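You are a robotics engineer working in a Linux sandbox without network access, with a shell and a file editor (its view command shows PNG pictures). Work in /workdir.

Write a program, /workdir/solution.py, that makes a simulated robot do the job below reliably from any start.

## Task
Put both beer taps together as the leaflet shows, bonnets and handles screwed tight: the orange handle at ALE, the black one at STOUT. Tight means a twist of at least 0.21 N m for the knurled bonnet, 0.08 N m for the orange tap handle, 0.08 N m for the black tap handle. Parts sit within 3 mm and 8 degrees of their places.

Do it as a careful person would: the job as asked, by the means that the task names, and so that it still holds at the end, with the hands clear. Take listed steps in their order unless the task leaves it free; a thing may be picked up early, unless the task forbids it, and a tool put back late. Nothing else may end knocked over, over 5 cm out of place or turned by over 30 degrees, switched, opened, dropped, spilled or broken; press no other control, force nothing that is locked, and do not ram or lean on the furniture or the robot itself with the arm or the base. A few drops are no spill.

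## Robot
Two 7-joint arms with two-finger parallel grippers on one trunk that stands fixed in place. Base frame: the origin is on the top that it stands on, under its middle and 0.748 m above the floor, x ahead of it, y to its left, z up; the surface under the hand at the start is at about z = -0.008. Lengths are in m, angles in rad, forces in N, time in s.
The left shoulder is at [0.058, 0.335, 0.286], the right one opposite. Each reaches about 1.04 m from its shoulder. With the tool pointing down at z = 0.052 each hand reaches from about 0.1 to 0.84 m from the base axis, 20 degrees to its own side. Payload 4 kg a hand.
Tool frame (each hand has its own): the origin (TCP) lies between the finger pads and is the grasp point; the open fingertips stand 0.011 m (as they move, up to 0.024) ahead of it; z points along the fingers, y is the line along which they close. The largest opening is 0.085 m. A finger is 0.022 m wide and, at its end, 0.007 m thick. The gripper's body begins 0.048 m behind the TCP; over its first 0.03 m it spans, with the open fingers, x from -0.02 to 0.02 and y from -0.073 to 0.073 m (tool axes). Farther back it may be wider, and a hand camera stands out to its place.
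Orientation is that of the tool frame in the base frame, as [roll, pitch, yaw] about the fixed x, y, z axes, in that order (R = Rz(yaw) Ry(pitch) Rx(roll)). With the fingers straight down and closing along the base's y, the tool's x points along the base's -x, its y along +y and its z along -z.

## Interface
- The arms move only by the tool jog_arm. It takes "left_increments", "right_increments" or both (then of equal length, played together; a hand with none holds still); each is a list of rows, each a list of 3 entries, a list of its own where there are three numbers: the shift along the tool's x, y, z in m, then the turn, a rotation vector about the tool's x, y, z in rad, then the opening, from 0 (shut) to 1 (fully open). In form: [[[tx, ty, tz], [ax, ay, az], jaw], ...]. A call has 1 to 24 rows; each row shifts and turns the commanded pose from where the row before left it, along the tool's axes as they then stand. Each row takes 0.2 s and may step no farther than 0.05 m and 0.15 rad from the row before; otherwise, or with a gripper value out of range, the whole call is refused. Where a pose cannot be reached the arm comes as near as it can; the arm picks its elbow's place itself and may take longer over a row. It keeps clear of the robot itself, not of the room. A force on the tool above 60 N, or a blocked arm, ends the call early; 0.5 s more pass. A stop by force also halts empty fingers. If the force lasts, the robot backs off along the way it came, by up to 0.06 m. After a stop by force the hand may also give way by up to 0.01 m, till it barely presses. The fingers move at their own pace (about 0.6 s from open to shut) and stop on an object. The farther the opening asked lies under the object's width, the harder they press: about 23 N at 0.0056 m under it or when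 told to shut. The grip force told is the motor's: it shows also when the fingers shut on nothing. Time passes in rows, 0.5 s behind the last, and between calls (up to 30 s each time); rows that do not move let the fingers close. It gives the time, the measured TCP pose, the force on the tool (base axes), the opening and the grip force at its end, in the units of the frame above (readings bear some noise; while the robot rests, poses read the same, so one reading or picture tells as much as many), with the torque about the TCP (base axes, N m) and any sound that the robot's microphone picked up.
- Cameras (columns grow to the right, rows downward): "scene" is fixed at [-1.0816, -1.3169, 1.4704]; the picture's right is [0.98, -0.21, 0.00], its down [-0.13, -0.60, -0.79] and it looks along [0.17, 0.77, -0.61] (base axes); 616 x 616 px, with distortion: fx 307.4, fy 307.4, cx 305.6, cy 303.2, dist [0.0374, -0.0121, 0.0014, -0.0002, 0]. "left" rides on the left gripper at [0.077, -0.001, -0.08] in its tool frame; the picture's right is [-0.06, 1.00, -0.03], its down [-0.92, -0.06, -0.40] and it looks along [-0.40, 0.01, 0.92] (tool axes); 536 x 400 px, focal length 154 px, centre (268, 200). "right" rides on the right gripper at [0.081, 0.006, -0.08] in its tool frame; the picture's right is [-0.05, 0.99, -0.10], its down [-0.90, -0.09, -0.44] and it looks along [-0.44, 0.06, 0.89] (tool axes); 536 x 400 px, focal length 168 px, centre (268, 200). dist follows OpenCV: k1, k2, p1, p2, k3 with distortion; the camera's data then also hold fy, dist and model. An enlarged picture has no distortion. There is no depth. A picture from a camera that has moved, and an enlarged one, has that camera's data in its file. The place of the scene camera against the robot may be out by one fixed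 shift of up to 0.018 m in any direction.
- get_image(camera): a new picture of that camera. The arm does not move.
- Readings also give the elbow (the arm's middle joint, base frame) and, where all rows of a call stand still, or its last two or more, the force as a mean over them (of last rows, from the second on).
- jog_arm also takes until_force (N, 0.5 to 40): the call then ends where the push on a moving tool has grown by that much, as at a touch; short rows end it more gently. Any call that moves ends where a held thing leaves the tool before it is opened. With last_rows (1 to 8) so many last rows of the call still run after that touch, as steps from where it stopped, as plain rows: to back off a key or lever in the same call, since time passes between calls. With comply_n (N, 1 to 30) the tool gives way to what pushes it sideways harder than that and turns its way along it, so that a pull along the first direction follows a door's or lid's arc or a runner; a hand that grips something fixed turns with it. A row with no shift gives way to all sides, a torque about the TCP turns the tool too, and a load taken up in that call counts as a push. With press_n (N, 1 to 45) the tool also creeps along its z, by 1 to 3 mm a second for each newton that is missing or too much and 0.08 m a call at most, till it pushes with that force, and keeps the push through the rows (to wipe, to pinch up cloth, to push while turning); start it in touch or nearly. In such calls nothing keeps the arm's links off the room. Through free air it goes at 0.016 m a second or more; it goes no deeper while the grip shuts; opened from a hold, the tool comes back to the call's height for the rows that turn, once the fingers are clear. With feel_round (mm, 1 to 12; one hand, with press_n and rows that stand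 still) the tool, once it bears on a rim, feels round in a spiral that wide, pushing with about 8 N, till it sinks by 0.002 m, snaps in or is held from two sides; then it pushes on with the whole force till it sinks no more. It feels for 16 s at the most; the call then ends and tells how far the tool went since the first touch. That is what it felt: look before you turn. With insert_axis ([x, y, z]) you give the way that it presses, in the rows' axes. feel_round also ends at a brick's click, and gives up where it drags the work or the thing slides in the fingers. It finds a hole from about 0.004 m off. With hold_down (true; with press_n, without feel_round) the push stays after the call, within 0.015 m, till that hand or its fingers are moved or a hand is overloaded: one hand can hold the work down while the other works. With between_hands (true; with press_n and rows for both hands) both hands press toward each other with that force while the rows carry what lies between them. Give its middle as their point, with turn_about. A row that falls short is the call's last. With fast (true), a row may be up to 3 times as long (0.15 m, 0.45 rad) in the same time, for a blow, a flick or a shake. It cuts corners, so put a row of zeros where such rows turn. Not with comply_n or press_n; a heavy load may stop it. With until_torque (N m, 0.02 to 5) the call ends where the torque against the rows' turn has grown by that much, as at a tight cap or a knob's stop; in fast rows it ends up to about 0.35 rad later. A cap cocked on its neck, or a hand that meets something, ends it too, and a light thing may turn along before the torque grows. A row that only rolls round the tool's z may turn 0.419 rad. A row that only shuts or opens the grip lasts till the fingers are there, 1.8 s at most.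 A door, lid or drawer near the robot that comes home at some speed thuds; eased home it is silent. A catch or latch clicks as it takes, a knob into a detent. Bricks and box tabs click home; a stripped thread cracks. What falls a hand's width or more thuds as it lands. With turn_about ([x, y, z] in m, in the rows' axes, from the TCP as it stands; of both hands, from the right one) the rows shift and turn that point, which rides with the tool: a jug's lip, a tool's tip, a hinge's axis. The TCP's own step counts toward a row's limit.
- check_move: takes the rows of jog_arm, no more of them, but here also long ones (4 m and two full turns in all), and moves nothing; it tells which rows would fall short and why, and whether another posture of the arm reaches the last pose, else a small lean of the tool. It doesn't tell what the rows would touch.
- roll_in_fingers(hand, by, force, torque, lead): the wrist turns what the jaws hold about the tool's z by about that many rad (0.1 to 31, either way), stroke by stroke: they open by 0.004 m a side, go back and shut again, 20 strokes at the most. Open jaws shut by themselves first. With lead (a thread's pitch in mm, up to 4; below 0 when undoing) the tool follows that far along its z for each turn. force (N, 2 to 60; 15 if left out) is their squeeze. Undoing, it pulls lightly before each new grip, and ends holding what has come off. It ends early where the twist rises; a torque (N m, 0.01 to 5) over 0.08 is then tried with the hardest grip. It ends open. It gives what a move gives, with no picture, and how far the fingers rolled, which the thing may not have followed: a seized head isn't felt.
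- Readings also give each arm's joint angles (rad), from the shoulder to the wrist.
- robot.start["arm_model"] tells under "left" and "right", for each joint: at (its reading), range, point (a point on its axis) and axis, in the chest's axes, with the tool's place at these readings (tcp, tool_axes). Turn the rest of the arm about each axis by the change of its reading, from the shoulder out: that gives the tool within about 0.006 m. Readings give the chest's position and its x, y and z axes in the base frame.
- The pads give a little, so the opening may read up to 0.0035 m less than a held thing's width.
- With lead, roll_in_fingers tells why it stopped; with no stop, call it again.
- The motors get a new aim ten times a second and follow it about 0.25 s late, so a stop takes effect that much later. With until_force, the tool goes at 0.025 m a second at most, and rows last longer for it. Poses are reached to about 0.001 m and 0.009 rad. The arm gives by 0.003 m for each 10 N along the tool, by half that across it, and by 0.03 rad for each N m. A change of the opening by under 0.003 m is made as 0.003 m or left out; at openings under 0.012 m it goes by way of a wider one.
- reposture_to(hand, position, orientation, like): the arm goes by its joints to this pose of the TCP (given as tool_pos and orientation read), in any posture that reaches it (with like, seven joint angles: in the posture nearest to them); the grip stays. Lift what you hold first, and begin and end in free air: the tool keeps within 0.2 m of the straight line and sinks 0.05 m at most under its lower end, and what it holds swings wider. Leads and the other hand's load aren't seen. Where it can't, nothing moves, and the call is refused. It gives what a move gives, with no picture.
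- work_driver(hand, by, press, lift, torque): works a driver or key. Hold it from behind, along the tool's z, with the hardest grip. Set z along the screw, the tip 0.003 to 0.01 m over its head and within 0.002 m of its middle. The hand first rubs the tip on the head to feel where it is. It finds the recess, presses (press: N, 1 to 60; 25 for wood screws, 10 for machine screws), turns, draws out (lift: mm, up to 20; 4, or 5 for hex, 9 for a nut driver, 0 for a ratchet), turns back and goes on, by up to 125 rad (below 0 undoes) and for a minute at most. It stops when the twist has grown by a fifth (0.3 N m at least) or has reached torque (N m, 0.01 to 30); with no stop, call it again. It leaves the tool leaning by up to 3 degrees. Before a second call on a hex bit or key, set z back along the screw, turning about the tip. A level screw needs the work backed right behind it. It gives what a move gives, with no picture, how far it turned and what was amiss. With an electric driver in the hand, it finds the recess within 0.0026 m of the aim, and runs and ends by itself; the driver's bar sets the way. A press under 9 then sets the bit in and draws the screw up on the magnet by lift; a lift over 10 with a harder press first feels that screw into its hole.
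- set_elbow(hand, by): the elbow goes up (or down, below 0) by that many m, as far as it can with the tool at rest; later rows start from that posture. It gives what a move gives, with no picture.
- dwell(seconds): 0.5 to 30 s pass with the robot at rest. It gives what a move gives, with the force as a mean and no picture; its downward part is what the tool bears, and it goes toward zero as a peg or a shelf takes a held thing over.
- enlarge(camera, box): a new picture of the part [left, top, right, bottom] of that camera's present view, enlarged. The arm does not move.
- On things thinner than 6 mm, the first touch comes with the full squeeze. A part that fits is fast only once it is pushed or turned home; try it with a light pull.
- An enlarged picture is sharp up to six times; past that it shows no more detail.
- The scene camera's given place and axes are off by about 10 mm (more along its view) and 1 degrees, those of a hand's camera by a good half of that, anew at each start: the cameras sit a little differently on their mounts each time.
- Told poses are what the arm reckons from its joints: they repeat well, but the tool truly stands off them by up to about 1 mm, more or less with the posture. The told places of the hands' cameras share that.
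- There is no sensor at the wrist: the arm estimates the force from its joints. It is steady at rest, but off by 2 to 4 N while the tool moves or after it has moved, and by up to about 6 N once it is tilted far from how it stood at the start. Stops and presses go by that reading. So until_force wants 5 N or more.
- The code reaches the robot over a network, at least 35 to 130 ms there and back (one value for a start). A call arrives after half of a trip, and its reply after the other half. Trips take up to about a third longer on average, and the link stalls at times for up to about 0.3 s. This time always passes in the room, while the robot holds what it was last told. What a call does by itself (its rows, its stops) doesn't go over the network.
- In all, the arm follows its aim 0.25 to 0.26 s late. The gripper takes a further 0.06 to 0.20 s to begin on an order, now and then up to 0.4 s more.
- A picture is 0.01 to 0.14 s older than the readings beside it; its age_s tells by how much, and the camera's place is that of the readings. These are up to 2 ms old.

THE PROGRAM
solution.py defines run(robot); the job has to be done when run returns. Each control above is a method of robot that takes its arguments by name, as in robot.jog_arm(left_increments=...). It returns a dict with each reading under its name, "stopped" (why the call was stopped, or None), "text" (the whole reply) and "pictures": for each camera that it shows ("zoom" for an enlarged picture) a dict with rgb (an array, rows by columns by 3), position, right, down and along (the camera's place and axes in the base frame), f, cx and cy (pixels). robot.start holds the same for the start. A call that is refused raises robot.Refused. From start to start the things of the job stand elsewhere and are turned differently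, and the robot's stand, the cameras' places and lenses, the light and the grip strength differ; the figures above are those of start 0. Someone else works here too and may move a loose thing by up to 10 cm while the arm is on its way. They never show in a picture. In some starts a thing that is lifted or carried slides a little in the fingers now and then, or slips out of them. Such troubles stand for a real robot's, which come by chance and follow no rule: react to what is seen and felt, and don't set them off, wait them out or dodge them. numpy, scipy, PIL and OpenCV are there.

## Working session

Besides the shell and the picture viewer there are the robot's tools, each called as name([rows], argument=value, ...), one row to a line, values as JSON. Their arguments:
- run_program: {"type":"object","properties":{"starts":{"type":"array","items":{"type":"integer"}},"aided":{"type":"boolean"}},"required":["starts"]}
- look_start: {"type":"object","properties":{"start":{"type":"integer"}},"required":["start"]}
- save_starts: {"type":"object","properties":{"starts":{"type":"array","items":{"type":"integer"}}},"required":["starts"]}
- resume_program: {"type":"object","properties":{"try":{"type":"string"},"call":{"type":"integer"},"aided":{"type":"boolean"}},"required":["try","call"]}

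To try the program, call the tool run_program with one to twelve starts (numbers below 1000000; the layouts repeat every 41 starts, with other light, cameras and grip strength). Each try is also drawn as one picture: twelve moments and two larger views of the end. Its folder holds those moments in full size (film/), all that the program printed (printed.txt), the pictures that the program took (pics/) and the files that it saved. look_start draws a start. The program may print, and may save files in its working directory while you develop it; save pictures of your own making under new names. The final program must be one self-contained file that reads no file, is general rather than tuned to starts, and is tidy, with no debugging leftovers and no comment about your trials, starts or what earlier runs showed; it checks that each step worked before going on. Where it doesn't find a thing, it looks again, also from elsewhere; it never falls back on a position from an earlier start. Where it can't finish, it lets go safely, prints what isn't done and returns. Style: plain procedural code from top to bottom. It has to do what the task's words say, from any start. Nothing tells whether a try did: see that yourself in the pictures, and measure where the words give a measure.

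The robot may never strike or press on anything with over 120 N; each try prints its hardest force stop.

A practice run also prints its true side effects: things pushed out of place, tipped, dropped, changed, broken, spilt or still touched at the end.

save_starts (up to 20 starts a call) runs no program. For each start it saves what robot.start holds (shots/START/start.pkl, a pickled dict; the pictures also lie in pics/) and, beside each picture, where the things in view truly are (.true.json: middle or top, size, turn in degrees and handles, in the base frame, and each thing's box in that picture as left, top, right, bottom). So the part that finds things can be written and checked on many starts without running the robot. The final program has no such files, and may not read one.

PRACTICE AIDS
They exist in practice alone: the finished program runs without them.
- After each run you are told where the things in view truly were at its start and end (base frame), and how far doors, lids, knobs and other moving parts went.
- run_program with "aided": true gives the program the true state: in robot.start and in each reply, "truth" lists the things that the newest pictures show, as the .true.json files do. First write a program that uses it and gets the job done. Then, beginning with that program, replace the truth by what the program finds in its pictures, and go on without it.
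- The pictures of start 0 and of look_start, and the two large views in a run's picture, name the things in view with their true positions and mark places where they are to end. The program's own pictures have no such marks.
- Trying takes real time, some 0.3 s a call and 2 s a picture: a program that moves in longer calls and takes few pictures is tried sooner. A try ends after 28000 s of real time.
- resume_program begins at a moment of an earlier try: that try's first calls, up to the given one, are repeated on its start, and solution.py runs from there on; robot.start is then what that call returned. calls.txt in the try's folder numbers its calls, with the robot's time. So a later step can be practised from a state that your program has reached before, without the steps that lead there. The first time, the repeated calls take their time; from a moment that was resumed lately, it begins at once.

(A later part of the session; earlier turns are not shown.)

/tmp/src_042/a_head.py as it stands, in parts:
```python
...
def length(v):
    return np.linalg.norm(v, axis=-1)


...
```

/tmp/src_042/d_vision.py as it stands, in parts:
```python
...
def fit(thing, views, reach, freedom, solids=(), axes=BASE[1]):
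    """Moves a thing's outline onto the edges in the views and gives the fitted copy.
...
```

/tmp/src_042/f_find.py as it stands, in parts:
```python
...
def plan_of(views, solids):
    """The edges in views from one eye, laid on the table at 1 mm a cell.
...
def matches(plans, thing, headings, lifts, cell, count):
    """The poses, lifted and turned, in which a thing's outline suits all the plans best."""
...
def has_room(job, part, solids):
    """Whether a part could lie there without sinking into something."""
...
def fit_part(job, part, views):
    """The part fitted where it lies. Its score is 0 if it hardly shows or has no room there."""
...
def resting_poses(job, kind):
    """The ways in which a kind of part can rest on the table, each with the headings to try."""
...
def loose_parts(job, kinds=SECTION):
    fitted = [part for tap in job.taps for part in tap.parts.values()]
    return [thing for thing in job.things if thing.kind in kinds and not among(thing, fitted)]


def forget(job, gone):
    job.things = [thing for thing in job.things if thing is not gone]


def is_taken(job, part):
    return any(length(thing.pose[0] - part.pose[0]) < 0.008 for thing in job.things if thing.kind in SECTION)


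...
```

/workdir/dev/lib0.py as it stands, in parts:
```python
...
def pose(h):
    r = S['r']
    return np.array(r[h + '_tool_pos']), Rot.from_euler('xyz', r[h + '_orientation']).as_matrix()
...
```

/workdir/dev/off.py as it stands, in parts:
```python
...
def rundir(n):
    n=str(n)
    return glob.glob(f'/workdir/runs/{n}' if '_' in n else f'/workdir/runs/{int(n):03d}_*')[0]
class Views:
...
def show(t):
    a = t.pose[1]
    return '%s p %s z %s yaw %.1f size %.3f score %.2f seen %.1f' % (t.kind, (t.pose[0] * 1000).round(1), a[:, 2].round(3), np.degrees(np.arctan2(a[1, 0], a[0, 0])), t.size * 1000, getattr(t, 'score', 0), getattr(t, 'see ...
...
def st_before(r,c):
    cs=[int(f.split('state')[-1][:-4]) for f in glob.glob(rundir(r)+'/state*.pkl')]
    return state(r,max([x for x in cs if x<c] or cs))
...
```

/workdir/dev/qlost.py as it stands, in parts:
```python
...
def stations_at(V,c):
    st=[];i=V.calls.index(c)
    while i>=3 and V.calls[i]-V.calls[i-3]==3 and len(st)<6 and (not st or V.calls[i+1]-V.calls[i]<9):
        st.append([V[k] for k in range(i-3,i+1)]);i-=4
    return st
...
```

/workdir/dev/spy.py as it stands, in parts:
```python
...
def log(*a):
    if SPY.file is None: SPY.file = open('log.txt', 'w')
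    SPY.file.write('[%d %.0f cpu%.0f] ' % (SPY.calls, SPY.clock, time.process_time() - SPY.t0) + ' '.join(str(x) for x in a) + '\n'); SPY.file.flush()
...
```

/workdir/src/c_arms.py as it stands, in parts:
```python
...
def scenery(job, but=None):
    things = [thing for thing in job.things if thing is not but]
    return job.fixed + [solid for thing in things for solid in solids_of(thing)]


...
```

```bash
cd /workdir && cat src/f_find.py
```

```text
# ---------------------------------------------------------------- searching

PLAN = 768
LEAST_SCORE = {"lever": 0.45, "washer": 0.55, "bonnet": 0.45, "collar": 0.55,
               "orange handle": 0.42, "black handle": 0.42}


def plan_of(views, solids):
    """The edges in views from one eye, laid on the table at 1 mm a cell.

    Each cell holds its edge's doubled direction as a complex number no longer than 1.
    """
    eye = eye_of(views[0])[0]
    ticks = (np.arange(PLAN) - (PLAN - 1) / 2) * MM
    points = eye * [1, 1, 0] + ticks[None, :, None] * X + ticks[:, None, None] * Y
    field, shows = np.zeros((PLAN, PLAN), np.complex64), np.zeros((PLAN, PLAN), np.float32)
    for view in views:
        pixels = project(view, points)
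        image, inside = sample(view.image, pixels), in_picture(view, pixels, 1)
        rise = cv2.Sobel(image, -1, 1, 0, scale=0.125) + 1j * cv2.Sobel(image, -1, 0, 1, scale=0.125)
        rise = np.sum(rise[inside] ** 2, axis=1)
        field[inside], shows[inside] = rise / (np.abs(rise) + (3 * view.grain) ** 2), 1
    probes = points[3::6, 3::6].reshape(-1, 3)
    free = ~hidden(solids + views[0].blockers, eye, probes + 0.02 / eye[2] * (eye - probes))
    shows *= np.kron(free.reshape(PLAN // 6, -1), np.ones((6, 6)))
    return Record(eye=eye, field=field, shows=shows)


def agreement(plans, thing, headings, cell):
    """For each cell of each plan: how well both halves of an outline suit it, and at what heading."""
    cells = PLAN // cell
    fields = fft2([plan.field.reshape(cells, cell, cells, cell).mean(axis=(1, 3)) for plan in plans])
    waves = np.fft.fftfreq(cells).astype(np.float32)
    fields *= np.exp(-8 * (waves ** 2 + waves[:, None] ** 2))
    axes, height = thing.pose[1], np.mean([plan.eye[2] for plan in plans])
    points, tangents = (part @ axes.T @ [1, 1j, 0] for part in outline(thing.kind, axes.T @ [1, 2, 2000]))
    points *= thing.size * height / (height - face_height(thing) - 5 * MM) / MM / cell
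    best, best_heading = np.zeros((2, *fields.shape), np.float32)
    for heading in headings:
        spots, stamps = points * np.exp(1j * heading), np.zeros((2, cells, cells), np.complex64)
        np.add.at(stamps, tuple(np.rint([points.real > 0, spots.imag, spots.real]).astype(int)),
                  -2 * (tangents * np.exp(1j * heading)) ** 2 / len(points))
        score = np.minimum(*(ifft2(fields * np.conj(half)).real for half in fft2(stamps)))
        best_heading[score > best] = heading
        best = np.maximum(best, score)
    return np.stack([best, best_heading, [plan.shows[::cell, ::cell] for plan in plans]], axis=-1)


def face_height(thing):
    """The height of the outline that a thing shows from above."""
    place, axes = thing.pose
    return place[2] + np.median(outline(thing.kind, axes.T @ [1, 2, 2000])[0] @ axes[2]) * thing.size


def matches(plans, thing, headings, lifts, cell, count):
    """The poses, lifted and turned, in which a thing's outline suits all the plans best."""
    eyes = np.array([plan.eye[:2] for plan in plans])
    corner, step = eyes.min(axis=0) - 0.36, cell * MM
    shape = tuple(int(n) for n in (np.ptp(eyes, axis=0) + 0.72) / step)
    maps = agreement(plans, thing, headings, cell)
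    best = np.zeros((3, *shape[::-1]), np.float32)
    for lift in lifts:
        total, seen, top, heading = np.zeros((4, *shape[::-1]), np.float32)
        for plan, one in zip(plans, maps):
            grown = plan.eye[2] / (plan.eye[2] - face_height(thing) - lift)
            start = (corner - plan.eye[:2]) * grown / step + (len(one) - 1) / 2
            score, turned, shows = cv2.split(cv2.warpAffine(
                one, np.column_stack([grown * np.eye(2), start]), shape, flags=cv2.WARP_INVERSE_MAP))
            score *= shows
            heading, top = np.where(score > top, turned, heading), np.maximum(score, top)
            total, seen = total + score, seen + shows
        total /= seen + 0.5
        best = np.where(total > best[0], [total, heading, np.full_like(total, lift)], best)
    rows, columns = np.nonzero((best[0] > 0.05) & (best[0] == cv2.dilate(best[0], np.ones((15, 15)))))
    found = []
    for k in np.argsort(-best[0, rows, columns])[:count]:
        score, heading, lift = best[:, rows[k], columns[k]]
        place = np.array([*(corner + step * np.array([columns[k], rows[k]])), thing.pose[0][2] + lift])
        found.append(placed(thing, (place, turn(heading * Z) @ thing.pose[1])))
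    return found


def warmth(thing, marks, views, solids):
    """How much more red than blue a thing shows at some marks, glints aside."""
    points, found = thing.pose[0] + marks @ thing.pose[1].T * thing.size, [0.0]
    for view in views:
        pixels = project(view, points)
        red, green, blue = sample(view.rgb, pixels[None])[0].T + 1.0
        shows = in_picture(view, pixels) & ~hidden(solids + view.blockers, eye_of(view)[0], points)
        found += list(((red - blue) / (red + blue))[shows & (green < 235)])
    return np.median(found)


def colours_suit(job, part, views):
    """Whether a part shows brass, orange, or neither, where it should."""
    def warm(radius, heights, aside=0.0):
        marks = np.vstack([circle(radius, z, 8)[0] for z in heights])
        return warmth(part, marks + aside * np.cross(part.pose[1][2], Z), views, scenery(job))

    if part.kind in HANDLES:
        orange = warm(5, range(-25, 40, 8)) > 0.48
        return orange == (part.kind == "orange handle") and warm(5, (-46, -42)) > 0.42
    if part.kind == "lever":
        stem = warm(2, range(-12, 28, 5))
        return stem > 0.5 and all(stem > warm(1, (0, 10, 20), aside) + 0.1 for aside in (11, -11) if is_lying(part))
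    brass = warm(7, [HALF_HEIGHT[part.kind] * part.pose[1][2, 2]]) > 0.3
    return part.kind == "bonnet" or brass == (part.kind == "collar")


def is_lying(part):
    return abs(part.pose[1][2, 2]) < 0.7


def variants(part):
    """Other readings of the same edges: leaning, higher or lower, rolled or end for end."""
    place, axes = part.pose
    if is_lying(part):
        changes = [(lift, tilt, 0) for lift in (-0.007, 0, 0.008) for tilt in (0, -0.25, 0.25) if lift or tilt]
        if part.kind == "lever":
            changes += [(0, 0, 0.8), (0, 0, 1.6), (0, 0, 2.4), (0, np.pi, 0), (-0.007, np.pi, 0)]
        return [placed(part, (place + lift * Z, turn(tilt * np.cross(Z, axes[:, 2])) @ axes @ turn(spin * Z)))
                for lift, tilt, spin in changes]
    foot = HALF_HEIGHT[part.kind] * part.size * Z
    leans = turn((0.1 if part.kind == "lever" else 0.25) * np.array([X, -X, Y, -Y]))
    poses = [(place - foot + lean @ foot, lean @ axes) for lean in leans]
    return [placed(part, pose) for pose in poses + [(place, axes @ turn(np.pi * X))] * (part.kind == "bonnet")]


def sits_on(tap, part):
    offset = part.pose[0] - tap.pose[0]
    return length(offset[:2]) < 0.008 and offset[2] > -0.004


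def has_room(job, part, solids):
    """Whether a part could lie there without sinking into something."""
    middles, radius = spine(part)
    if part.kind == job.wanted and any(sits_on(tap, part) and part.kind not in tap.parts for tap in job.taps):
        return True
    if part.kind in BOARD_SEAT and not is_lying(part):
        return distance(solids, part.pose[0]) > -0.008
    return distance(solids + [slab(job.table)], middles).min() > 0.5 * radius - 2.5 * MM


def fit_part(job, part, views):
    """The part fitted where it lies. Its score is 0 if it hardly shows or has no room there."""
    def fitted(guess):
        found = fit(guess, views, reach, freedom, solids)
        found.score *= found.seen > 0.8 and has_room(job, found, solids)
        return found

    solids = scenery(job, part)
    reach = max(3, is_lying(part) * HALF_HEIGHT[part.kind] / 5.8) * MM
    freedom = [0.006, 0.006, 0.006, 0.2, 0.2, 0.2 * is_lying(part), 0]
    best = fitted(part)
    for least in (0, 0.25):
        if least <= best.score < 0.55:
            best = best_of([best] + [fitted(guess) for guess in variants(best if least else part)
                                     if has_room(job, guess, solids)])
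    return best


def resting_poses(job, kind):
    """The ways in which a kind of part can rest on the table, each with the headings to try."""
    half, radius = HALF_HEIGHT[kind], RADIUS[kind]
    if kind in HANDLES or kind == "lever":
        ways = [(1.55, 0.9 * radius, np.arange(0, 2 * np.pi, 0.09))]
    else:
        ways = [(tilt, half, [0]) for tilt in ((0, np.pi) if kind == "bonnet" else (0,))]
        ways.append((np.pi / 2, radius, np.arange(0, 2 * np.pi, 0.2)))
    return [(Record(kind=kind, size=job.size, pose=((job.table + height * job.size) * Z, turn(tilt * X))),
             headings) for tilt, height, headings in ways]


def find_boards(job, plans, views):
    """Puts the drying boards that show on the map, with the levers and washers on them."""
    lying = Record(kind="board", size=job.size, pose=((job.table + BOARD * job.size) * Z, np.eye(3)))
    seats = []
    for guess in matches(plans, lying, np.arange(0, np.pi, 0.05), [0], 3, 4):
        board = fit(guess, views, 0.004, [0.004, 0.004, 0.0005, 0, 0, 0.05, 0], job.fixed)
        if board.score < 0.65 or board.seen < 1:
            continue
        known = [thing for thing in job.things
                 if thing.kind == "board" and length(thing.pose[0] - board.pose[0]) < 0.115]
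        ways = []
        for half in (0, np.pi):
            way = placed(board, (board.pose[0], board.pose[1] @ turn(half * Z)))
            way.seats = [Record(kind=kind, size=job.size,
                                pose=compose(way.pose, (seat * job.size, turn(np.pi / 2 * Z))))
                         for kind, seat in BOARD_SEAT.items()]
            way.score = sum(fit_part(job, seat, views).score for seat in way.seats)
            way.score += sum(0.5 * thing.pose[1][:, 0] @ way.pose[1][:, 0] for thing in known)
            ways.append(way)
        job.things = [thing for thing in job.things if not among(thing, known)] + [best_of(ways)]
        seats += best_of(ways).seats
    return seats


def loose_parts(job, kinds=SECTION):
    fitted = [part for tap in job.taps for part in tap.parts.values()]
    return [thing for thing in job.things if thing.kind in kinds and not among(thing, fitted)]


def forget(job, gone):
    job.things = [thing for thing in job.things if thing is not gone]


def is_taken(job, part):
    return any(length(thing.pose[0] - part.pose[0]) < 0.008 for thing in job.things if thing.kind in SECTION)


def missing(job, kind):
    return (1 if kind in HANDLES else 2) - sum(thing.kind == kind for thing in job.things)


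def add_parts(job, found, share):
    """Puts the best of some fitted parts on the map, if they reach this share of the least score."""
    for part in sorted(found, key=lambda part: -part.score / LEAST_SCORE[part.kind]):
        if (part.score > share * LEAST_SCORE[part.kind] and missing(job, part.kind) > 0
                and not is_taken(job, part) and has_room(job, part, scenery(job))):
            job.things.append(part)


def leaning(lever, views):
    """Poses of a lever that leans in its slot: those that have most brass at the top of the stem."""
    foot, marks = lever.pose[0] - 0.02 * Z, np.vstack([circle(2, z, 6)[0] for z in range(13, 30, 4)])
    leans = turn(np.vstack([circle(lean, 0, int(40 * lean))[0] for lean in np.arange(0.2, 0.75, 0.1)]))
    levers = [placed(lever, (foot + 0.025 * lean[:, 2], lean @ lever.pose[1])) for lean in leans]
    return sorted(levers, key=lambda lever: -warmth(lever, marks, views, []))[:3]


def proposals(job, kind, seats, plans, views):
    """Sets of poses in which to look for a kind of part, for as long as one is missing."""
    seats = [seat for seat in seats if seat.kind == kind]
    yield seats
    for way in resting_poses(job, kind):
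        if missing(job, kind) > 0:
            yield matches(plans, *way, np.arange(0, 0.024, 0.003), 2, 60)
    for seat in seats:
        if kind == "lever" and missing(job, kind) > 0:
            yield leaning(seat, views)


def find_parts(job, stations):
    """Takes parts that have gone off the map, and puts the missing ones on it where they show."""
    plans = [plan_of(views, job.fixed) for views in stations]
    views = sum(stations, [])
    seats = find_boards(job, plans, views)
    for part in loose_parts(job):
        again = fit_part(job, part, views)
        if again.seen > 1.5 and again.score < LEAST_SCORE[part.kind]:
            forget(job, part)
    found = []
    for kind in (*HANDLES, "lever", "washer", "collar", "bonnet"):
        for guesses in proposals(job, kind, seats, plans, views):
            guesses = [guess for guess in guesses if not is_taken(job, guess)]
            guesses.sort(key=lambda guess: not colours_suit(job, guess, views))
            for some in (guesses[:3], guesses[3:7]):
                fits = [fit_part(job, guess, views) for guess in some if missing(job, kind) > 0]
                found += [part for part in fits if colours_suit(job, part, views)]
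                add_parts(job, found, 1)
    if not loose_parts(job, [job.wanted]):
        add_parts(job, [part for part in found if part.kind == job.wanted
                        and all(length(part.pose[0] - place) > 0.012 for place in job.empty_places)], 0.75)
```

```bash
cd /workdir && diff src/c_arms.py /tmp/src_042/c_arms.py; cat src/g_scene.py; cat /tmp/q7.py; cat dev/qlost.py
```

```text
158c158
<     """Poses from one pose to another on which neither wrist nor elbow meets its stop; None if one would."""
---
>     """Poses from one pose to another on which the wrist never rolls through its stop."""
170a171,172
>     if rows.max() > 0.24:
>         return None
173,175c175
<     poses = [(places[k], axes[k]) for k in np.searchsorted(total, marks)] + [goal]
<     bends = posture(arm.hand, *stacked(poses))[0][:, 3]
<     return poses if rows.max() < 0.24 and bends.min() > 0.38 and bends.max() < 2.52 else None
---
>     return [(places[k], axes[k]) for k in np.searchsorted(total, marks)] + [goal]
186,196d185
< def side_step(room, pose):
<     """The pose beside another from which a hand can rise most freely."""
<     def tightness(shift):
<         way = [shifted(pose, t * shift) for t in steps] + [shifted(pose, shift + 0.15 * t * Z) for t in steps]
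<         return np.sum(np.maximum(1 - room(way) / 0.016, 0) ** 4) + length(shift)
< 
<     steps = np.linspace(0.1, 1, 10)
<     shifts = [aside + up * far * Z for far in (0.015, 0.035, 0.07) for aside in circle(far, 0, 12)[0] for up in (0, 1)]
<     return shifted(pose, min([0 * Z] + shifts, key=tightness))
< 
< 
198,200c187,189
<     """Ways to a pose, up, across and down, that clear everything: the lowest first, then those with side steps."""
<     def room(poses):
<         return clearance(arm.hand, solids, *stacked(poses), max(arm.gap, finger_gap(job, arm)), arm.load)
---
>     """Ways to a pose, up, across and down, that clear everything; the lowest first."""
>     solids = obstacles(job, arm)
>     gap = max(arm.gap, finger_gap(job, arm))
202,203c191,192
<     def least_room(poses):
<         return room([pose for a, b in zip(poses, poses[1:]) for pose in straight(a, b, 0.01)]).min()
---
>     def room(poses):
>         return clearance(arm.hand, solids, *stacked(poses), gap, arm.load).min()
205,211c194,202
<     solids = obstacles(job, arm)
<     at_ends = room([arm.aim, goal]).min() - 1.5 * MM
<     for stepping, margin in ((False, 5 * MM), (True, 2 * MM)):
<         start, end = (side_step(room, pose) if stepping else pose for pose in (arm.aim, goal))
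<         for height in np.arange(np.clip(min(start[0][2], end[0][2]), 0.1, 0.5), 0.56, 0.045):
<             up, over = lifted(arm.hand, start, height), lifted(arm.hand, end, height)
<             if min(least_room([arm.aim, start, up]), least_room([over, end, goal])) < min(at_ends, margin):
---
>     tight = min(room([arm.aim, goal]) - 1.5 * MM, 5 * MM)
>     for height in np.arange(np.clip(min(arm.aim[0][2], goal[0][2]), 0.1, 0.5), 0.56, 0.045):
>         up, over = (lifted(arm.hand, pose, height) for pose in (arm.aim, goal))
>         rise, fall = straight(arm.aim, up, 0.01), straight(over, goal, 0.01)
>         if room(rise + fall) < tight:
>             continue
>         for curved in (0, 0.001, 0.08, -0.08):
>             across = crossing(job, arm, up, over, curved)
>             if not across:
213,217c204,207
<             for curved in (0, 0.001, 0.08, -0.08):
<                 across = crossing(job, arm, up, over, curved)
<                 if across and least_room([up] + across) > 12 * MM:
<                     way = straight(start, up) + across + straight(over, end)
<                     yield straight(arm.aim, start, 0.008) + way + straight(end, goal, 0.008) if stepping else way
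---
>             bends = posture(arm.hand, *stacked(across))[0][:, 3]
>             between = [pose for a, b in zip([up] + across, across) for pose in straight(a, b, 0.012)]
>             if bends.min() > 0.38 and bends.max() < 2.52 and room(between) > 12 * MM:
>                 yield straight(arm.aim, up) + across + straight(over, goal)
238a229,243
> def edge_out(job, arm):
>     """Shifts a hand and its load out from under whatever keeps them from rising. False if nothing does."""
>     solids, (place, axes) = obstacles(job, arm), arm.aim
>     steps = np.linspace(0.1, 1, 10)[:, None]
> 
>     def worth(shift):
>         places = place + np.vstack([steps * shift, shift + 0.15 * steps * Z])
>         room = clearance(arm.hand, solids, places, np.array([axes] * 20), finger_gap(job, arm), arm.load)
>         return -np.sum(np.maximum(7 * MM - room, 0) ** 2) - 1e-4 * length(shift)
> 
>     shift = max([0 * Z] + [aside + up * far * Z for far in (0.015, 0.035, 0.07)
>                            for aside in circle(far, 0, 12)[0] for up in (0, 1)], key=worth)
>     return shift.any() and not move(job, arm, shifted(arm.aim, shift), 0.008, until_force=10)
> 
> 
242,245c247,252
<     for poses in islice(routes(job, arm, goal), 3):
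<         if can_follow(job, arm, poses + list(onward)):
<             return not jog(job, arm, poses + [goal] * 2)
<     return False
---
>     for first_try in (True, False):
>         for poses in islice(routes(job, arm, goal), 3):
>             if can_follow(job, arm, poses + list(onward)):
>                 return not jog(job, arm, poses + [goal] * 2)
>         if not (first_try and edge_out(job, arm)):
>             return False
# ---------------------------------------------------------------- getting to know the bench

def find_label(views):
    """The label, if it shows, with its x axis toward the stand's back plate."""
    label = Record(kind="label", size=MM, pose=BASE)
    guesses = matches([plan_of(views, [])], label, np.arange(0, np.pi, 0.04), [0], 3, 6)
    label = best_of([fit(guess, views, 0.008, [0.01, 0.01, 0, 0, 0, 0.1, 0.06]) for guess in guesses])
    if label.score < 0.66 or label.seen < 0.7:
        return None
    stands = [Record(kind="stand", size=label.size, pose=(label.pose[0], label.pose[1] @ turn(half * Z)))
              for half in (0, np.pi)]
    stand = best_of([fit(stand, views, 0.006, [0.003, 0.003, 0.003, 0, 0, 0.01, 0.01]) for stand in stands])
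    return Record(kind="label", size=label.size, pose=(label.pose[0], stand.pose[1]))


def find_leaflet(stand, views):
    """The leaflet: a light sheet that leans somewhere behind the stand."""
    points = outline("leaflet", Z)[0][::5] * MM
    inward = 0.03 * unit(points.mean(axis=0) - points)
    ahead, aside = np.meshgrid(np.arange(0.15, 0.55, 0.0125), np.arange(-0.4, 0.4, 0.02))
    places = stand.pose[0] + (ahead.reshape(-1, 1) * X + aside.reshape(-1, 1) * Y
                              - PLATE * MM * Z) @ stand.pose[1].T
    guesses = []
    for heading in np.arange(-0.6, 0.61, 0.06):
        axes, score = stand.pose[1] @ turn(heading * Z), 0
        for view in views:
            pixels = [project(view, places[:, None] + (points + way) @ axes.T) for way in (inward, -inward)]
            inner, outer = (sample(view.image, some).min(axis=2) for some in pixels)
            shows = in_picture(view, pixels[0]) & in_picture(view, pixels[1])
            score += np.mean(np.tanh((inner - outer - 1) / 2) * shows, axis=1)
        guesses.append(Record(kind="leaflet", size=MM, pose=(places[score.argmax()], axes), score=score.max()))
    guesses.sort(key=lambda guess: -guess.score)
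    return best_of([fit(guess, views, 0.03, [0.02, 0.02, 0, 0, 0, 0.1, 0.06]) for guess in guesses[:4]])


def wall_behind(stand, leaflet):
    """Where the wall may begin: behind both the leaflet and the robot's shoulders."""
    ahead = unit(stand.pose[1][:, 0] + leaflet.pose[1][:, 0])
    begins = max(leaflet.pose[0] @ ahead + 0.09, *(shoulder(hand) @ ahead + 0.12 for hand in HANDS))
    return box((begins * ahead, swing(X, ahead)), (0, -1500, -100), (300, 1500, 1500))


def calibrate_from(lens, label, views, whole):
    """Calibrates a camera from views of the label and one of the open fingers. Gives the label if that works."""
    for step in (0.014, 0):
        rough = [fit_about(label, step, [view], 0.008, [0.01, 0.01, 0.01, 0, 0, 0.05, 0]) for view in views]
        sightings = [sighting(view, fit(guess, [view], 0.002, [0.01, 0.01, 0.01, 0.02, 0.02, 0.1, 0]))
                     for view, guess in zip(views, rough)]
        sightings = [seen for seen in sightings if seen.thing.score > 0.72]
        if len(sightings) < (3 if step else 5):
            return None
        fingers = fit_about(Record(kind="fingers", size=MM, pose=whole.tool), 2 * MM,
                            [whole], 0.003, [0.003, 0.003, 0.003, 0, 0, 0, 0])
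        label = calibrate(lens, sightings + [sighting(whole, fingers)] * int(fingers.score > 0.66))
    return label if label.misfit < 1.5 else None


def calibrate_camera(job, arm, label):
    """Looks at the label with the hand turned six ways, to learn how the camera sits."""
    views = []
    for _ in range(3):
        rolls = np.linspace(2.4, -2.4, 6) * np.copysign(1, wrist_roll(job, arm))
        for roll, lean, far in zip(rolls, (0.4, -0.4) * 3, (0.26, 0.38, 0.26) * 2):
            if go_look(job, arm, label.pose[0], far, 0.4, roll, lean, views[-2:]):
                views.append(snap_at(job, arm, label, 0.03))
        seen = calibrate_from(arm.lens, label, views, snap(job, arm))
        if seen:
            return seen
    return None


def round_stand(job, shift=0.0):
    return [job.stand.pose[0] + job.stand.pose[1] @ [x + shift, y * (1 + 3 * shift) + shift, 0]
            for x in (-0.02, 0.2) for y in (-0.32, 0, 0.32)]


def survey(job, arm, places):
    """Views from over those three of six places that lie on an arm's side."""
    places = sorted(places, key=lambda place: SIDE[arm.hand] * place[1])
    return [snap_around(job, arm, place) for place in places[3:] if go_look(job, arm, place, 0.41, 0)]


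def find_stand(job, arm):
    """Looks over the bench from high up till the label shows, and finds the leaflet behind it."""
    wides = list(job.first_views)
    for x, y in ((0.2, 0), (0.4, 0.1), (0.17, 0.17), (0.17, -0.17), (0.42, -0.15), (0.42, 0.35)):
        place = np.array([x, y, 0])
        if go_look(job, arm, place, 0.44, 0, roll=2.2):
            wides.append(snap(job, arm))
            label = find_label(snap_around(job, arm, place))
            if label:
                return label, find_leaflet(label, wides)
    return None, None


def map_stand(job, labels, leaflet):
    """Puts the stand on the map, midway between the sightings of its label."""
    place, job.size = np.mean([label.pose[0] for label in labels], axis=0), np.mean([label.size for label in labels])
    job.stand = Record(kind="stand", pose=(place, labels[-1].pose[1]), size=job.size)
    job.table = place[2] - PLATE * job.size
    job.fixed = ROBOT_BODY + solids_of(job.stand) + solids_of(leaflet)


def learn_bench(job):
    """Finds the stand, calibrates both hand cameras and puts the parts on the map."""
    job.keep_out = [slab(0.3), box(BASE, (600, -900, 0), (900, 900, 900))]
    for arm in job.arms.values():
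        move(job, arm, shifted(arm.aim, max(0.39 - arm.aim[0][2], 0) * Z))
    first = job.arms["left"]
    use(job, first)
    travel(job, first, ready_pose(first))
    reposture(job, first, ready_pose(first))
    label, leaflet = find_stand(job, first)
    if not label:
        return False
    map_stand(job, [label], leaflet)
    job.keep_out = [slab(0.12), wall_behind(label, leaflet)]
    stations, labels = [], []
    for arm in job.arms.values():
        use(job, arm)
        label = calibrate_camera(job, arm, label)
        if not label:
            return False
        labels.append(label)
        map_stand(job, labels, leaflet)
        stations += survey(job, arm, round_stand(job))
    job.keep_out[0] = slab(job.table)
    job.keep_out += solids_of(placed(leaflet, compose(leaflet.pose, (0.012 * (Z - X), BASE[1]))))
    ale, stout = sorted(NECKS, key=lambda neck: -warmth(
        label, rectangle(-10, 10, -35, 35, 0)[0] + neck[1] * Y, sum(stations, []), []))
    job.taps = [Record(name=name, handle=handle, parts={}, jammed=False, kind="neck", size=job.size,
                       pose=compose(job.stand.pose, (neck * job.size, BASE[1])))
                for name, handle, neck in zip(("ALE", "STOUT"), HANDLES, (ale, stout))]
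    find_parts(job, stations)
    return True


def look_near(job, arm, place):
    """Brings the map up to date around a place."""
    place = place * [1, 1, 0] + job.table * Z
    stations = []
    for _ in range(3):
        if go_look(job, arm, place, 0.34, 0.35, after=[views[0] for views in stations]):
            stations.append(snap_around(job, arm, place))
    if stations:
        find_parts(job, stations)


def look_everywhere(job, attempt):
    """Looks over the bench again, or round the arms' columns: from other stations at each attempt."""
    round_columns = [np.array([x, side * y, job.table])
                     for x, y in ((0.06, 0.16), (0.08, 0.5), (0.35, 0.48)) for side in (1, -1)]
    places = (round_stand(job, 0.05), round_columns, round_stand(job, -0.05))[attempt % 3]
    stations = []
    for arm in sorted(job.arms.values(), key=lambda arm: arm.parked):
        use(job, arm)
        stations += survey(job, arm, places)
    if stations:
        find_parts(job, stations)


import sys; sys.path.insert(0,'/workdir/dev')
from qlost import *
r='043_start68';V=Views(r);job=st_before(r,600);T=np.array([.273,.112,.004])
for p in loose_parts(job,['bonnet']): forget(job,p)
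L=[(int(m[1]),int(m[2])) for l in open(rundir(r)+'/log.txt') for m in [re.match(r'\[(\d+) .*> find_parts +\[(\d+)\]',l)] if m]
for c,n in L:
  if 290<c<720:
    st=stations_at(V,c)[:n];views=sum(st,[]);plans=[plan_of(v,job.fixed) for v in st]
    f=fit_part(job,Record(kind='bonnet',size=job.size,pose=(T,turn(np.pi*X))),views)
    ranks=[[k for k,g in enumerate(matches(plans,*way,np.arange(0,0.024,0.003),2,60)) if length((g.pose[0]-T)[:2])<.008] for way in resting_poses(job,'bonnet')[:2]]
    print(c,n,show(f),ranks)
# qlost.py RUN kind x y z(mm) calls... : replay find_parts with the wanted part taken off the map
import off,re
from off import *
def stations_at(V,c):
    st=[];i=V.calls.index(c)
    while i>=3 and V.calls[i]-V.calls[i-3]==3 and len(st)<6 and (not st or V.calls[i+1]-V.calls[i]<9):
        st.append([V[k] for k in range(i-3,i+1)]);i-=4
    return st
def replay(r,kind,c,n,T=None):
    V=Views(r);job=st_before(r,c);job.wanted=kind;job.fixed=ROBOT_BODY+job.fixed[8 if r<'041' else 10:];job.empty_places=[]
    for p in loose_parts(job,[kind]): forget(job,p)
    st=stations_at(V,c)[:n];out=[]
    def fp(job,part,views):
        f=fit_part(job,part,views)
        if part.kind==kind: out.append('%s%.2f/%.1f%s'%('*'*int(T is not None and length(part.pose[0]-T)<.03),f.score,f.seen,'' if colours_suit(job,f,views) else 'c'))
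        return f
    off.fit_part=fp;t=time.time();find_parts(job,st);off.fit_part=fit_part
    print(r,c,len(st),'%.0fs'%(time.time()-t),' '.join(out),[show(p) for p in loose_parts(job,[kind])])
if __name__=='__main__':
    r,kind=sys.argv[2:4];T=np.array(sys.argv[4:7],float)*MM
    L=[(int(m[1]),int(m[2])) for l in open(rundir(r)+'/log.txt') for m in [re.match(r'\[(\d+) .*> find_parts +\[(\d+)\]',l)] if m]
    for c,n in [x for x in L if int(sys.argv[7])<=x[0]<=int(sys.argv[8])][int(sys.argv[1])::2]: replay(r,kind,c,n,T)
```

```bash
cd /workdir && cat src/d_vision.py src/e_look.py
```

```text
# ---------------------------------------------------------------- fitting outlines

def camera_pose(picture):
    return picture["position"], np.column_stack([picture[k] for k in ("right", "down", "along")])


def make_view(picture, lens, blockers):
    """A picture, the tool pose it was taken from, and the solids in its way."""
    image = cv2.GaussianBlur(np.sqrt(picture["rgb"].astype(np.float32) + 8), (0, 0), 0.7)
    view = Record(rgb=picture["rgb"], f=picture["f"], lens=lens, blockers=blockers,
                  centre=np.array([picture["cx"], picture["cy"]]) - 0.5,
                  tool=compose(camera_pose(picture), invert(lens.told)), image=image)
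    view.grain = float(np.median(length(cv2.Sobel(image, -1, 1, 0, scale=0.125)))) + 0.01
    return view


def eye_of(view):
    return compose(view.tool, view.lens.pose)


def project(view, points):
    eye, axes = eye_of(view)
    local = (points - eye) @ axes
    return local[..., :2] / np.maximum(local[..., 2:], MM) * view.f + view.centre


def in_picture(view, pixels, border=2):
    height, width = view.image.shape[:2]
    u, v = pixels[..., 0], pixels[..., 1]
    return (u > border) & (v > border) & (u < width - 1 - border) & (v < height - 1 - border)


def sample(image, pixels):
    pixels = np.clip(pixels, -1, 9999).astype(np.float32)
    return cv2.remap(image, pixels, None, cv2.INTER_LINEAR, borderMode=cv2.BORDER_REPLICATE)


def edges_near(view, thing, reach, solids):
    """Looks for edges across a thing's outline, up to reach m to each side of it."""
    eye = eye_of(view)[0]
    place, axes = thing.pose
    points, tangents = outline(thing.kind, axes.T @ (eye - place) / thing.size)
    points, tangents = place + points @ axes.T * thing.size, tangents @ axes.T
    pixels = project(view, points)
    seen = in_picture(view, pixels)
    if seen.sum() >= 8:
        seen[seen] = ~hidden(solids + view.blockers, eye, points[seen])
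    if seen.sum() < 8:
        return None
    points, pixels = points[seen], pixels[seen]
    along = unit(project(view, points + 1e-5 * tangents[seen]) - pixels)
    across = along[:, ::-1] * [1, -1]
    span = int(np.clip(reach * view.f / length(place - eye), 2, 60)) + 2
    steps = np.arange(-span, span + 0.25, 0.5)
    line = pixels[:, None] + steps[:, None] * across[:, None]
    before, on, after = (sample(view.image, line + k * along[:, None]) for k in (-1.5, 0, 1.5))
    profile = (before + on + after) / 3
    rise = length(profile[:, 2:] - profile[:, :-2])
    slant = length(after - before)[:, 2:-2] / 3
    left, peak, right = rise[:, :-2], rise[:, 1:-1], rise[:, 2:]
    strength = peak ** 2 / (peak ** 2 + 8 * slant ** 2 + (2 * view.grain) ** 2)
    strength *= (peak > left) & (peak >= right) & (peak > 0.35 * cv2.dilate(peak, np.ones((1, 13))))
    if thing.kind == "label":
        strength *= np.sum(profile[:, 3:-1] - profile[:, 1:-3], axis=2) < 0
    offset = steps[2:-2] + 0.25 * (right - left) / np.maximum(2 * peak - left - right, 1e-6)
    best = np.argsort(-strength, axis=1)[:, :5]
    return Record(view=view, points=points, pixels=pixels, across=across, share=seen.mean(),
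                  offset=np.take_along_axis(offset, best, 1), seen=seen,
                  strength=np.take_along_axis(strength, best, 1),
                  zoom=view.f / length(place - eye))


def pull(edges, spread):
    """How far, in pixels, and how firmly the edges draw each outline point."""
    spread = max(spread * edges.zoom, 0.7)
    weight = edges.strength ** 2 * np.exp(-0.5 * np.minimum(edges.offset / spread, 30) ** 2)
    offset = np.sum(weight * edges.offset, axis=1) / (weight.sum(axis=1) + 1e-9)
    return offset, weight.max(axis=1)


def pixel_slope(edges):
    """Pixels across the outline for each m that its points move."""
    eye, axes = eye_of(edges.view)
    local = (edges.points - eye) @ axes
    depth = local[:, 2:]
    lean = np.sum(edges.across * local[:, :2], axis=1, keepdims=True) / depth
    return np.hstack([edges.across, -lean]) * (edges.view.f / depth) @ axes.T


def fit(thing, views, reach, freedom, solids=(), axes=BASE[1]):
    """Moves a thing's outline onto the edges in the views and gives the fitted copy.

    freedom tells how far its place (3), turn (3) and size (1) may be out, in these axes;
    each picture may shift a little too. The copy's score tells what share of its outline
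    lies on an edge, and seen in how many views.
    """
    thing = Record(**vars(thing))
    views = [Record(**vars(view)) for view in views if edges_near(view, thing, 0, list(solids))]
    freedom = np.concatenate([freedom, np.repeat([0.0015 * view.f for view in views], 2)]) + 1e-9
    total = np.zeros(len(freedom))
    spreads = [reach * 0.6 ** k for k in range(1, 12) if reach * 0.6 ** k > 0.15 * MM]
    for spread in spreads[:1] + spreads + [0.15 * MM] * 2:
        found = {k: edges_near(view, thing, 2.5 * spread, list(solids)) for k, view in enumerate(views)}
        found = {k: edges for k, edges in found.items() if edges}
        normal, drive = np.diag(freedom ** -2), -total / freedom ** 2
        for k, edges in found.items():
            offset, weight = pull(edges, spread)
            slope, arm = pixel_slope(edges) @ axes, (edges.points - thing.pose[0]) @ axes
            rows = np.column_stack([slope, np.cross(arm, slope), np.sum(arm * slope, axis=1),
                                    np.kron(np.arange(len(views)) == k, edges.across)])
            weight = weight / max(spread * edges.zoom, 0.7) ** 2
            normal += rows.T @ (rows * weight[:, None])
            drive += rows.T @ (weight * offset)
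        step = np.linalg.solve(normal, drive)
        total += step
        thing.pose = thing.pose[0] + axes @ step[:3], turn(axes @ step[3:6]) @ thing.pose[1]
        thing.size *= 1 + step[6]
        for view, shift in zip(views, step[7:].reshape(-1, 2)):
            view.centre = view.centre + shift
    strain = length((total / freedom)[7:].reshape(-1, 2))
    thing.seen = sum(edges.share for edges in found.values())
    thing.score = sum(np.sqrt(pull(edges, 0.25 * MM)[1]).mean() * edges.share / (1 + (strain[k] / 9) ** 2)
                      for k, edges in found.items()) / (thing.seen + 0.1)
    return thing


def best_of(things):
    return max(things, key=lambda thing: thing.score)


def fit_about(thing, step, *how):
    """The best fit that starts where a thing is thought to be, or a step to any side of it."""
    return best_of(fit(placed(thing, shifted(thing.pose, thing.pose[1] @ [x, y, 0])), *how)
                   for x, y in product({0, step, -step}, repeat=2))


def sighting(view, thing):
    """Where two marks on the label, or on the fingers, show in a view."""
    marks = np.array([(0, 58, 0), (0, -58, 0)] if thing.kind == "label" else [(11, 46, -10), (11, -46, -10)])
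    pixels = project(view, thing.pose[0] + marks @ thing.pose[1].T * thing.size)
    return Record(view=view, thing=thing, pixels=pixels)


def calibrate(lens, sightings):
    """Corrects a camera's place on its hand from sightings. Gives the label as that hand sees it."""
    first = sightings[0].thing
    doubt = np.array([5 * MM] * 3 + [0.01] * 3 + [0.02] * 3 + [0.1, 0.05])

    def apply(unknown):
        change = unknown * doubt
        lens.pose = compose(lens.told, (change[:3], turn(change[3:6])))
        heading = np.arctan2(first.pose[1][1, 0], first.pose[1][0, 0]) + change[9]
        return Record(kind="label", pose=(first.pose[0] + change[6:9], turn(heading * Z)),
                      size=first.size * (1 + change[10]))

    def misfit(unknown):
        label, gaps = apply(unknown), []
        for seen in sightings:
            thing = label if seen.thing.kind == "label" else placed(seen.thing, seen.view.tool)
            gaps.append((sighting(seen.view, thing).pixels - seen.pixels).ravel() / seen.view.f / 0.002)
        return np.concatenate(gaps + [0.5 * unknown])

    best = least_squares(misfit, np.zeros(11), method="lm")
    label, misfits = apply(best.x), np.abs(best.fun[:-11]).reshape(len(sightings), -1).mean(axis=1)
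    label.misfit = misfits.max()
    if label.misfit > 1 and len(sightings) > 5:
        return calibrate(lens, [seen for k, seen in enumerate(sightings) if k != misfits.argmax()])
    return label


# ---------------------------------------------------------------- taking pictures

def view_of(job, arm, picture):
    pose = tool_pose(job, arm)
    blockers = finger_solids(pose, finger_gap(job, arm) - 1.6 * MM) + [box(pose, *HAND_BOXES[0])]
    return make_view(picture, arm.lens, blockers + arm_solids(job, job.arms[OTHER[arm.hand]]))


def snap(job, arm):
    return view_of(job, arm, job.robot.get_image(camera=arm.hand)["pictures"][arm.hand])


def snap_window(job, arm, middle, share):
    """An enlarged view of this share of the picture's width, about a pixel."""
    half = arm.lens.frame * share / 2
    middle = np.clip(middle, half, arm.lens.frame - half)
    window = [int(round(edge)) for edge in (*(middle - half), *(middle + half))]
    return view_of(job, arm, job.robot.enlarge(camera=arm.hand, box=window)["pictures"]["zoom"])


def whole_view(arm, pose):
    return Record(tool=pose, lens=arm.lens, f=arm.lens.f, centre=arm.lens.frame / 2)


def snap_at(job, arm, thing, margin=0.01):
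    """An enlarged view of where a thing is thought to be."""
    view = whole_view(arm, tool_pose(job, arm))
    place, axes = thing.pose
    points = outline(thing.kind, axes.T @ (eye_of(view)[0] - place) / thing.size)[0]
    points = place + points @ axes.T * thing.size
    pixels = project(view, (points[:, None] + margin * np.array([X, -X, Y, -Y])).reshape(-1, 3))
    share = np.clip((np.ptp(pixels, axis=0) / arm.lens.frame).max(), 1 / 6, 0.9)
    return snap_window(job, arm, (pixels.min(axis=0) + pixels.max(axis=0)) / 2, share)


def snap_around(job, arm, place):
    """Four enlarged views that meet at a place."""
    middle = project(whole_view(arm, tool_pose(job, arm)), place)
    return [snap_window(job, arm, middle + 0.155 * arm.lens.frame * (u, v), 1 / 3)
            for u in (-1, 1) for v in (-1, 1)]


def go_look(job, arm, target, far, steep, roll=None, lean=0.0, after=(), thing=None):
    """Takes a camera to about this far from a target, with a free line of sight.

    It looks about steep rad off the vertical, and from another side than the views after
    which it comes.
    """
    across = unit(np.cross(Z, target - shoulder(arm.hand)))
    sights = np.array([Z] + [turn(bearing * Z) @ turn(slope * Y) @ Z for slope in (0.2, 0.4, 0.6, 0.8)
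                             for bearing in np.arange(12) * np.pi / 6])
    turns = np.array([turn(tilt * across) @ turn(yaw * Z) @ DOWN
                      for tilt in (0, -0.4, 0.4, 0.75) for yaw in np.arange(18) * np.pi / 9])
    sight, axes = np.tile(sights, (len(turns), 1)), np.repeat(turns, len(sights), axis=0)
    ray = np.einsum("ni,nij->nj", -sight, axes)
    usable = (ray[:, 0] > -0.4) & (ray[:, 0] < 0.15) & (np.abs(ray[:, 1]) < 0.45)
    rim, others = target + circle(0.012, 0, 6)[0], scenery(job, thing)
    blocked = np.tile([hidden(others, target + far * s, rim).mean() for s in sights], len(turns))
    solids = obstacles(job, arm)
    for extra in (0, 0.07, 0.16):
        places = target + (far + extra) * sight - axes @ arm.lens.pose[0]
        rolls = posture(arm.hand, places, axes)[0][:, 6]
        cost = 4 * np.abs(angle(sight, Z) - steep) + 12 * blocked
        cost += (12 if lean else 3) * angle(axes[..., 2], -turn(lean * across) @ Z)
        cost += length(places - arm.aim[0])
        cost += 0.3 * np.abs(rolls - wrist_roll(job, arm)) if roll is None else 3 * np.abs(rolls - roll)
        for view in after:
            cost += 8 * np.maximum(0.7 - angle(sight, eye_of(view)[0] - target), 0)
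        order = np.flatnonzero(usable & (slack(arm.hand, places, axes) > 0.1))
        order = order[np.argsort(cost[order])][:200]
        order = order[clearance(arm.hand, solids, places[order], axes[order], arm.gap, arm.load) > 0.018]
        if any(travel(job, arm, (places[k], axes[k])) for k in order[:30:6]):
            return True
    return False


def close_views(job, arm, thing, steep, margin=0.012):
    """Enlarged views of a thing from two sides."""
    views = []
    for _ in range(2):
        if go_look(job, arm, thing.pose[0], 0.21, steep, after=views, thing=thing):
            views.append(snap_at(job, arm, thing, margin))
    return views
```

```bash
cd /workdir/dev && cat > /tmp/q8.py <<'EOF'
import sys; sys.path.insert(0,'/workdir/dev')
from qlost import *
r='043_start68';V=Views(r);job=st_before(r,600);T=np.array([.273,.112,.004])
job.wanted='bonnet'
for p in loose_parts(job,['bonnet']): forget(job,p)
print('table',job.table, [(t.name,np.round(t.pose[0]*1000),list(t.parts)) for t in job.taps])
L=[(int(m[1]),int(m[2])) for l in open(rundir(r)+'/log.txt') for m in [re.match(r'\[(\d+) .*> find_parts +\[(\d+)\]',l)] if m]
for c,n in L:
  if 290<c<720:
    st=stations_at(V,c)[:n];views=sum(st,[]);plans=[plan_of(v,job.fixed) for v in st]
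    print(c,n)
    for way in resting_poses(job,'bonnet')[:2]:
        G=matches(plans,*way,np.arange(0,0.024,0.003),2,60)
        for k,g in enumerate(G):
            if length((g.pose[0]-T)[:2])<.008:
                f=fit_part(job,g,views)
                raw=fit(g,views,.003,[0.006, 0.006, 0.006, 0.2, 0.2, 0, 0],scenery(job,g))
                print('  ',k,np.round(g.pose[0]*1000),'->',show(f),'raw',show(raw),has_room(job,raw,scenery(job,g)), is_taken(job,g))
EOF
python3 /tmp/q8.py
```

```text
table -0.008251141796750657 [('ALE', array([292., 133.,  79.]), ['lever', 'washer', 'bonnet']), ('STOUT', array([298.,  20.,  79.]), ['lever', 'washer'])]
320 3
   0 [271. 115.   0.] -> bonnet p [272.9 114.3  -0.3] z [-0.041 -0.061 -0.997] yaw -0.6 size 0.974 score 0.39 seen 3.1 raw bonnet p [270.2 113.4   0.8] z [0.089 0.085 0.992] yaw 0.1 size 0.974 score 0.32 seen 3.1 True False
   0 [271. 115.   0.] -> bonnet p [272.9 114.3  -0.3] z [-0.041 -0.061 -0.997] yaw -0.6 size 0.974 score 0.39 seen 3.1 raw bonnet p [270.2 113.8  -0.1] z [ 0.001 -0.007 -1.   ] yaw -0.0 size 0.974 score 0.38 seen 3.2 True False
435 6
   4 [272. 112.   6.] -> bonnet p [272.1 112.7   4.3] z [-0.01  -0.003 -1.   ] yaw 0.0 size 0.974 score 0.45 seen 3.7 raw bonnet p [272.  113.3   5.1] z [ 0.039 -0.076  0.996] yaw 0.0 size 0.974 score 0.37 seen 3.8 True False
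   4 [272. 112.   6.] -> bonnet p [272.1 112.7   4.3] z [-0.01  -0.003 -1.   ] yaw 0.0 size 0.974 score 0.45 seen 3.7 raw bonnet p [272.1 112.7   4.3] z [-0.01  -0.003 -1.   ] yaw 0.0 size 0.974 score 0.45 seen 3.7 True False
460 3
   0 [274. 112.   0.] -> bonnet p [273.2 112.5  -1.1] z [0.133 0.033 0.991] yaw -0.1 size 0.974 score 0.55 seen 2.1 raw bonnet p [273.2 112.5  -1.1] z [0.133 0.033 0.991] yaw -0.1 size 0.974 score 0.55 seen 2.1 True False
   0 [274. 112.   0.] -> bonnet p [273.2 112.5  -1.1] z [0.133 0.033 0.991] yaw -0.1 size 0.974 score 0.55 seen 2.1 raw bonnet p [274.  112.5   2.2] z [ 0.006  0.006 -1.   ] yaw -0.0 size 0.974 score 0.49 seen 2.7 True False
488 3
   0 [274. 111.   6.] -> bonnet p [273.  112.    5.6] z [ 0.058 -0.06   0.997] yaw 0.2 size 0.974 score 0.56 seen 2.2 raw bonnet p [273.  112.    5.6] z [ 0.058 -0.06   0.997] yaw 0.2 size 0.974 score 0.56 seen 2.2 True False
   0 [276. 111.   6.] -> bonnet p [272.9 112.2   4. ] z [-0.005  0.001 -1.   ] yaw 0.3 size 0.974 score 0.69 seen 2.1 raw bonnet p [273.8 111.7   5.1] z [-0.007 -0.005 -1.   ] yaw -0.0 size 0.974 score 0.46 seen 2.1 True False
529 6
   0 [273. 111.   0.] -> bonnet p [273.2 111.8   1. ] z [ 0.001  0.006 -1.   ] yaw -0.0 size 0.974 score 0.53 seen 4.3 raw bonnet p [272.1 110.4  -0.9] z [0.106 0.075 0.992] yaw -0.1 size 0.974 score 0.43 seen 3.7 True False
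   0 [273. 113.   3.] -> bonnet p [272.1 112.6   3.7] z [-0.001  0.006 -1.   ] yaw 0.0 size 0.974 score 0.72 seen 5.2 raw bonnet p [272.1 112.6   3.7] z [-0.001  0.006 -1.   ] yaw 0.0 size 0.974 score 0.72 seen 5.2 True False
564 3
   0 [273. 111.   6.] -> bonnet p [273.  112.2   3.6] z [-0.002  0.003 -1.   ] yaw 0.0 size 0.974 score 0.72 seen 2.9 raw bonnet p [273.  112.2   4.9] z [ 0.001 -0.097  0.995] yaw 0.1 size 0.974 score 0.49 seen 2.9 True False
   0 [273. 111.   6.] -> bonnet p [273.  112.2   3.6] z [-0.002  0.003 -1.   ] yaw 0.0 size 0.974 score 0.72 seen 2.9 raw bonnet p [273.  112.2   3.6] z [-0.002  0.003 -1.   ] yaw 0.0 size 0.974 score 0.72 seen 2.9 True False
605 6
   4 [272. 115.   6.] -> bonnet p [272.2 112.6   4.2] z [-0.011  0.    -1.   ] yaw 0.0 size 0.974 score 0.52 seen 3.7 raw bonnet p [272.1 112.8   4.8] z [ 0.057 -0.008  0.998] yaw 0.1 size 0.974 score 0.40 seen 4.0 True False
   5 [272. 113.   6.] -> bonnet p [272.2 112.6   4.2] z [-0.011  0.    -1.   ] yaw 0.0 size 0.974 score 0.52 seen 3.7 raw bonnet p [272.2 112.6   4.2] z [-0.011  0.    -1.   ] yaw 0.0 size 0.974 score 0.52 seen 3.7 True False
632 3
   0 [275. 111.   0.] -> bonnet p [273.1 112.2  -1.3] z [ 0.223 -0.128  0.966] yaw 0.9 size 0.974 score 0.53 seen 2.9 raw bonnet p [273.1 112.2  -1.3] z [ 0.223 -0.128  0.966] yaw 0.9 size 0.974 score 0.53 seen 2.9 True False
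   0 [275. 113.   0.] -> bonnet p [271.8 113.3   0.6] z [ 0.005  0.014 -1.   ] yaw -0.0 size 0.974 score 0.53 seen 3.4 raw bonnet p [275.1 112.2  -0.9] z [-0.005  0.07  -0.998] yaw 0.3 size 0.974 score 0.40 seen 3.4 True False
676 6
   7 [269. 111.   9.] -> bonnet p [273.4 111.4   3.9] z [-0.089 -0.003  0.996] yaw 0.1 size 0.974 score 0.63 seen 0.8 raw bonnet p [273.4 111.4   3.9] z [-0.089 -0.003  0.996] yaw 0.1 size 0.974 score 0.63 seen 0.8 True False
   8 [273. 109.   0.] -> bonnet p [274.8 108.5  -4.4] z [0.12  0.153 0.981] yaw -0.8 size 0.974 score 0.00 seen 0.7 raw bonnet p [274.8 108.5  -4.4] z [0.12  0.153 0.981] yaw -0.8 size 0.974 score 0.48 seen 0.7 False False
   9 [267. 111.  12.] -> bonnet p [273.2 111.4   4.2] z [-0.09  -0.003  0.996] yaw 0.1 size 0.974 score 0.63 seen 0.8 raw bonnet p [273.2 111.4   4.2] z [-0.09  -0.003  0.996] yaw 0.1 size 0.974 score 0.63 seen 0.8 True False
   10 [265. 111.  15.] -> bonnet p [272.8 111.5   4.8] z [-0.09  -0.004  0.996] yaw 0.2 size 0.974 score 0.63 seen 0.8 raw bonnet p [272.8 111.5   4.8] z [-0.09  -0.004  0.996] yaw 0.2 size 0.974 score 0.63 seen 0.8 True False
   11 [271. 111.   3.] -> bonnet p [273.1 111.5   4.4] z [-0.09  -0.004  0.996] yaw 0.4 size 0.974 score 0.63 seen 0.8 raw bonnet p [273.4 111.4   3.7] z [-0.079 -0.001  0.997] yaw -0.1 size 0.974 score 0.56 seen 0.7 True False
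   0 [265. 111.  15.] -> bonnet p [273.8 111.3   1.9] z [ 0.006 -0.007 -1.   ] yaw -0.0 size 0.974 score 0.65 seen 0.9 raw bonnet p [273.8 111.3   1.9] z [ 0.006 -0.007 -1.   ] yaw -0.0 size 0.974 score 0.65 seen 0.9 True False
   1 [267. 111.  12.] -> bonnet p [274.1 111.2   1.3] z [ 0.008 -0.007 -1.   ] yaw -0.0 size 0.974 score 0.66 seen 0.9 raw bonnet p [274.1 111.2   1.3] z [ 0.008 -0.007 -1.   ] yaw -0.0 size 0.974 score 0.66 seen 0.9 True False
   2 [269. 111.   9.] -> bonnet p [274.4 111.2   1. ] z [ 0.009 -0.007 -1.   ] yaw -0.0 size 0.974 score 0.66 seen 0.9 raw bonnet p [274.4 111.2   1. ] z [ 0.009 -0.007 -1.   ] yaw -0.0 size 0.974 score 0.66 seen 0.9 True False
   3 [271. 111.   3.] -> bonnet p [269.1 112.5   4. ] z [ 0.252 -0.059 -0.966] yaw 1.1 size 0.974 score 0.45 seen 0.9 raw bonnet p [274.  111.3   1.5] z [ 0.003 -0.008 -1.   ] yaw -0.0 size 0.974 score 0.62 seen 0.8 True False
   4 [273. 109.   0.] -> bonnet p [271.2 111.8   4.4] z [-0.497  0.112  0.86 ] yaw 3.6 size 0.974 score 0.46 seen 0.8 raw bonnet p [274.5 111.1   0.7] z [ 0.006 -0.01  -1.   ] yaw -0.0 size 0.974 score 0.62 seen 0.8 True False
706 3
   0 [273. 113.   6.] -> bonnet p [272.9 112.3   4.2] z [ 0.005  0.002 -1.   ] yaw -0.0 size 0.974 score 0.75 seen 5.0 raw bonnet p [273.  112.2   6.7] z [ 0.079 -0.038  0.996] yaw 0.1 size 0.974 score 0.52 seen 4.6 True False
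   0 [271. 113.   0.] -> bonnet p [271.2 112.9   1. ] z [-0.002  0.001 -1.   ] yaw 0.0 size 0.974 score 0.51 seen 4.8 raw bonnet p [271.2 112.9   1. ] z [-0.002  0.001 -1.   ] yaw 0.0 size 0.974 score 0.51 seen 4.8 True False
```

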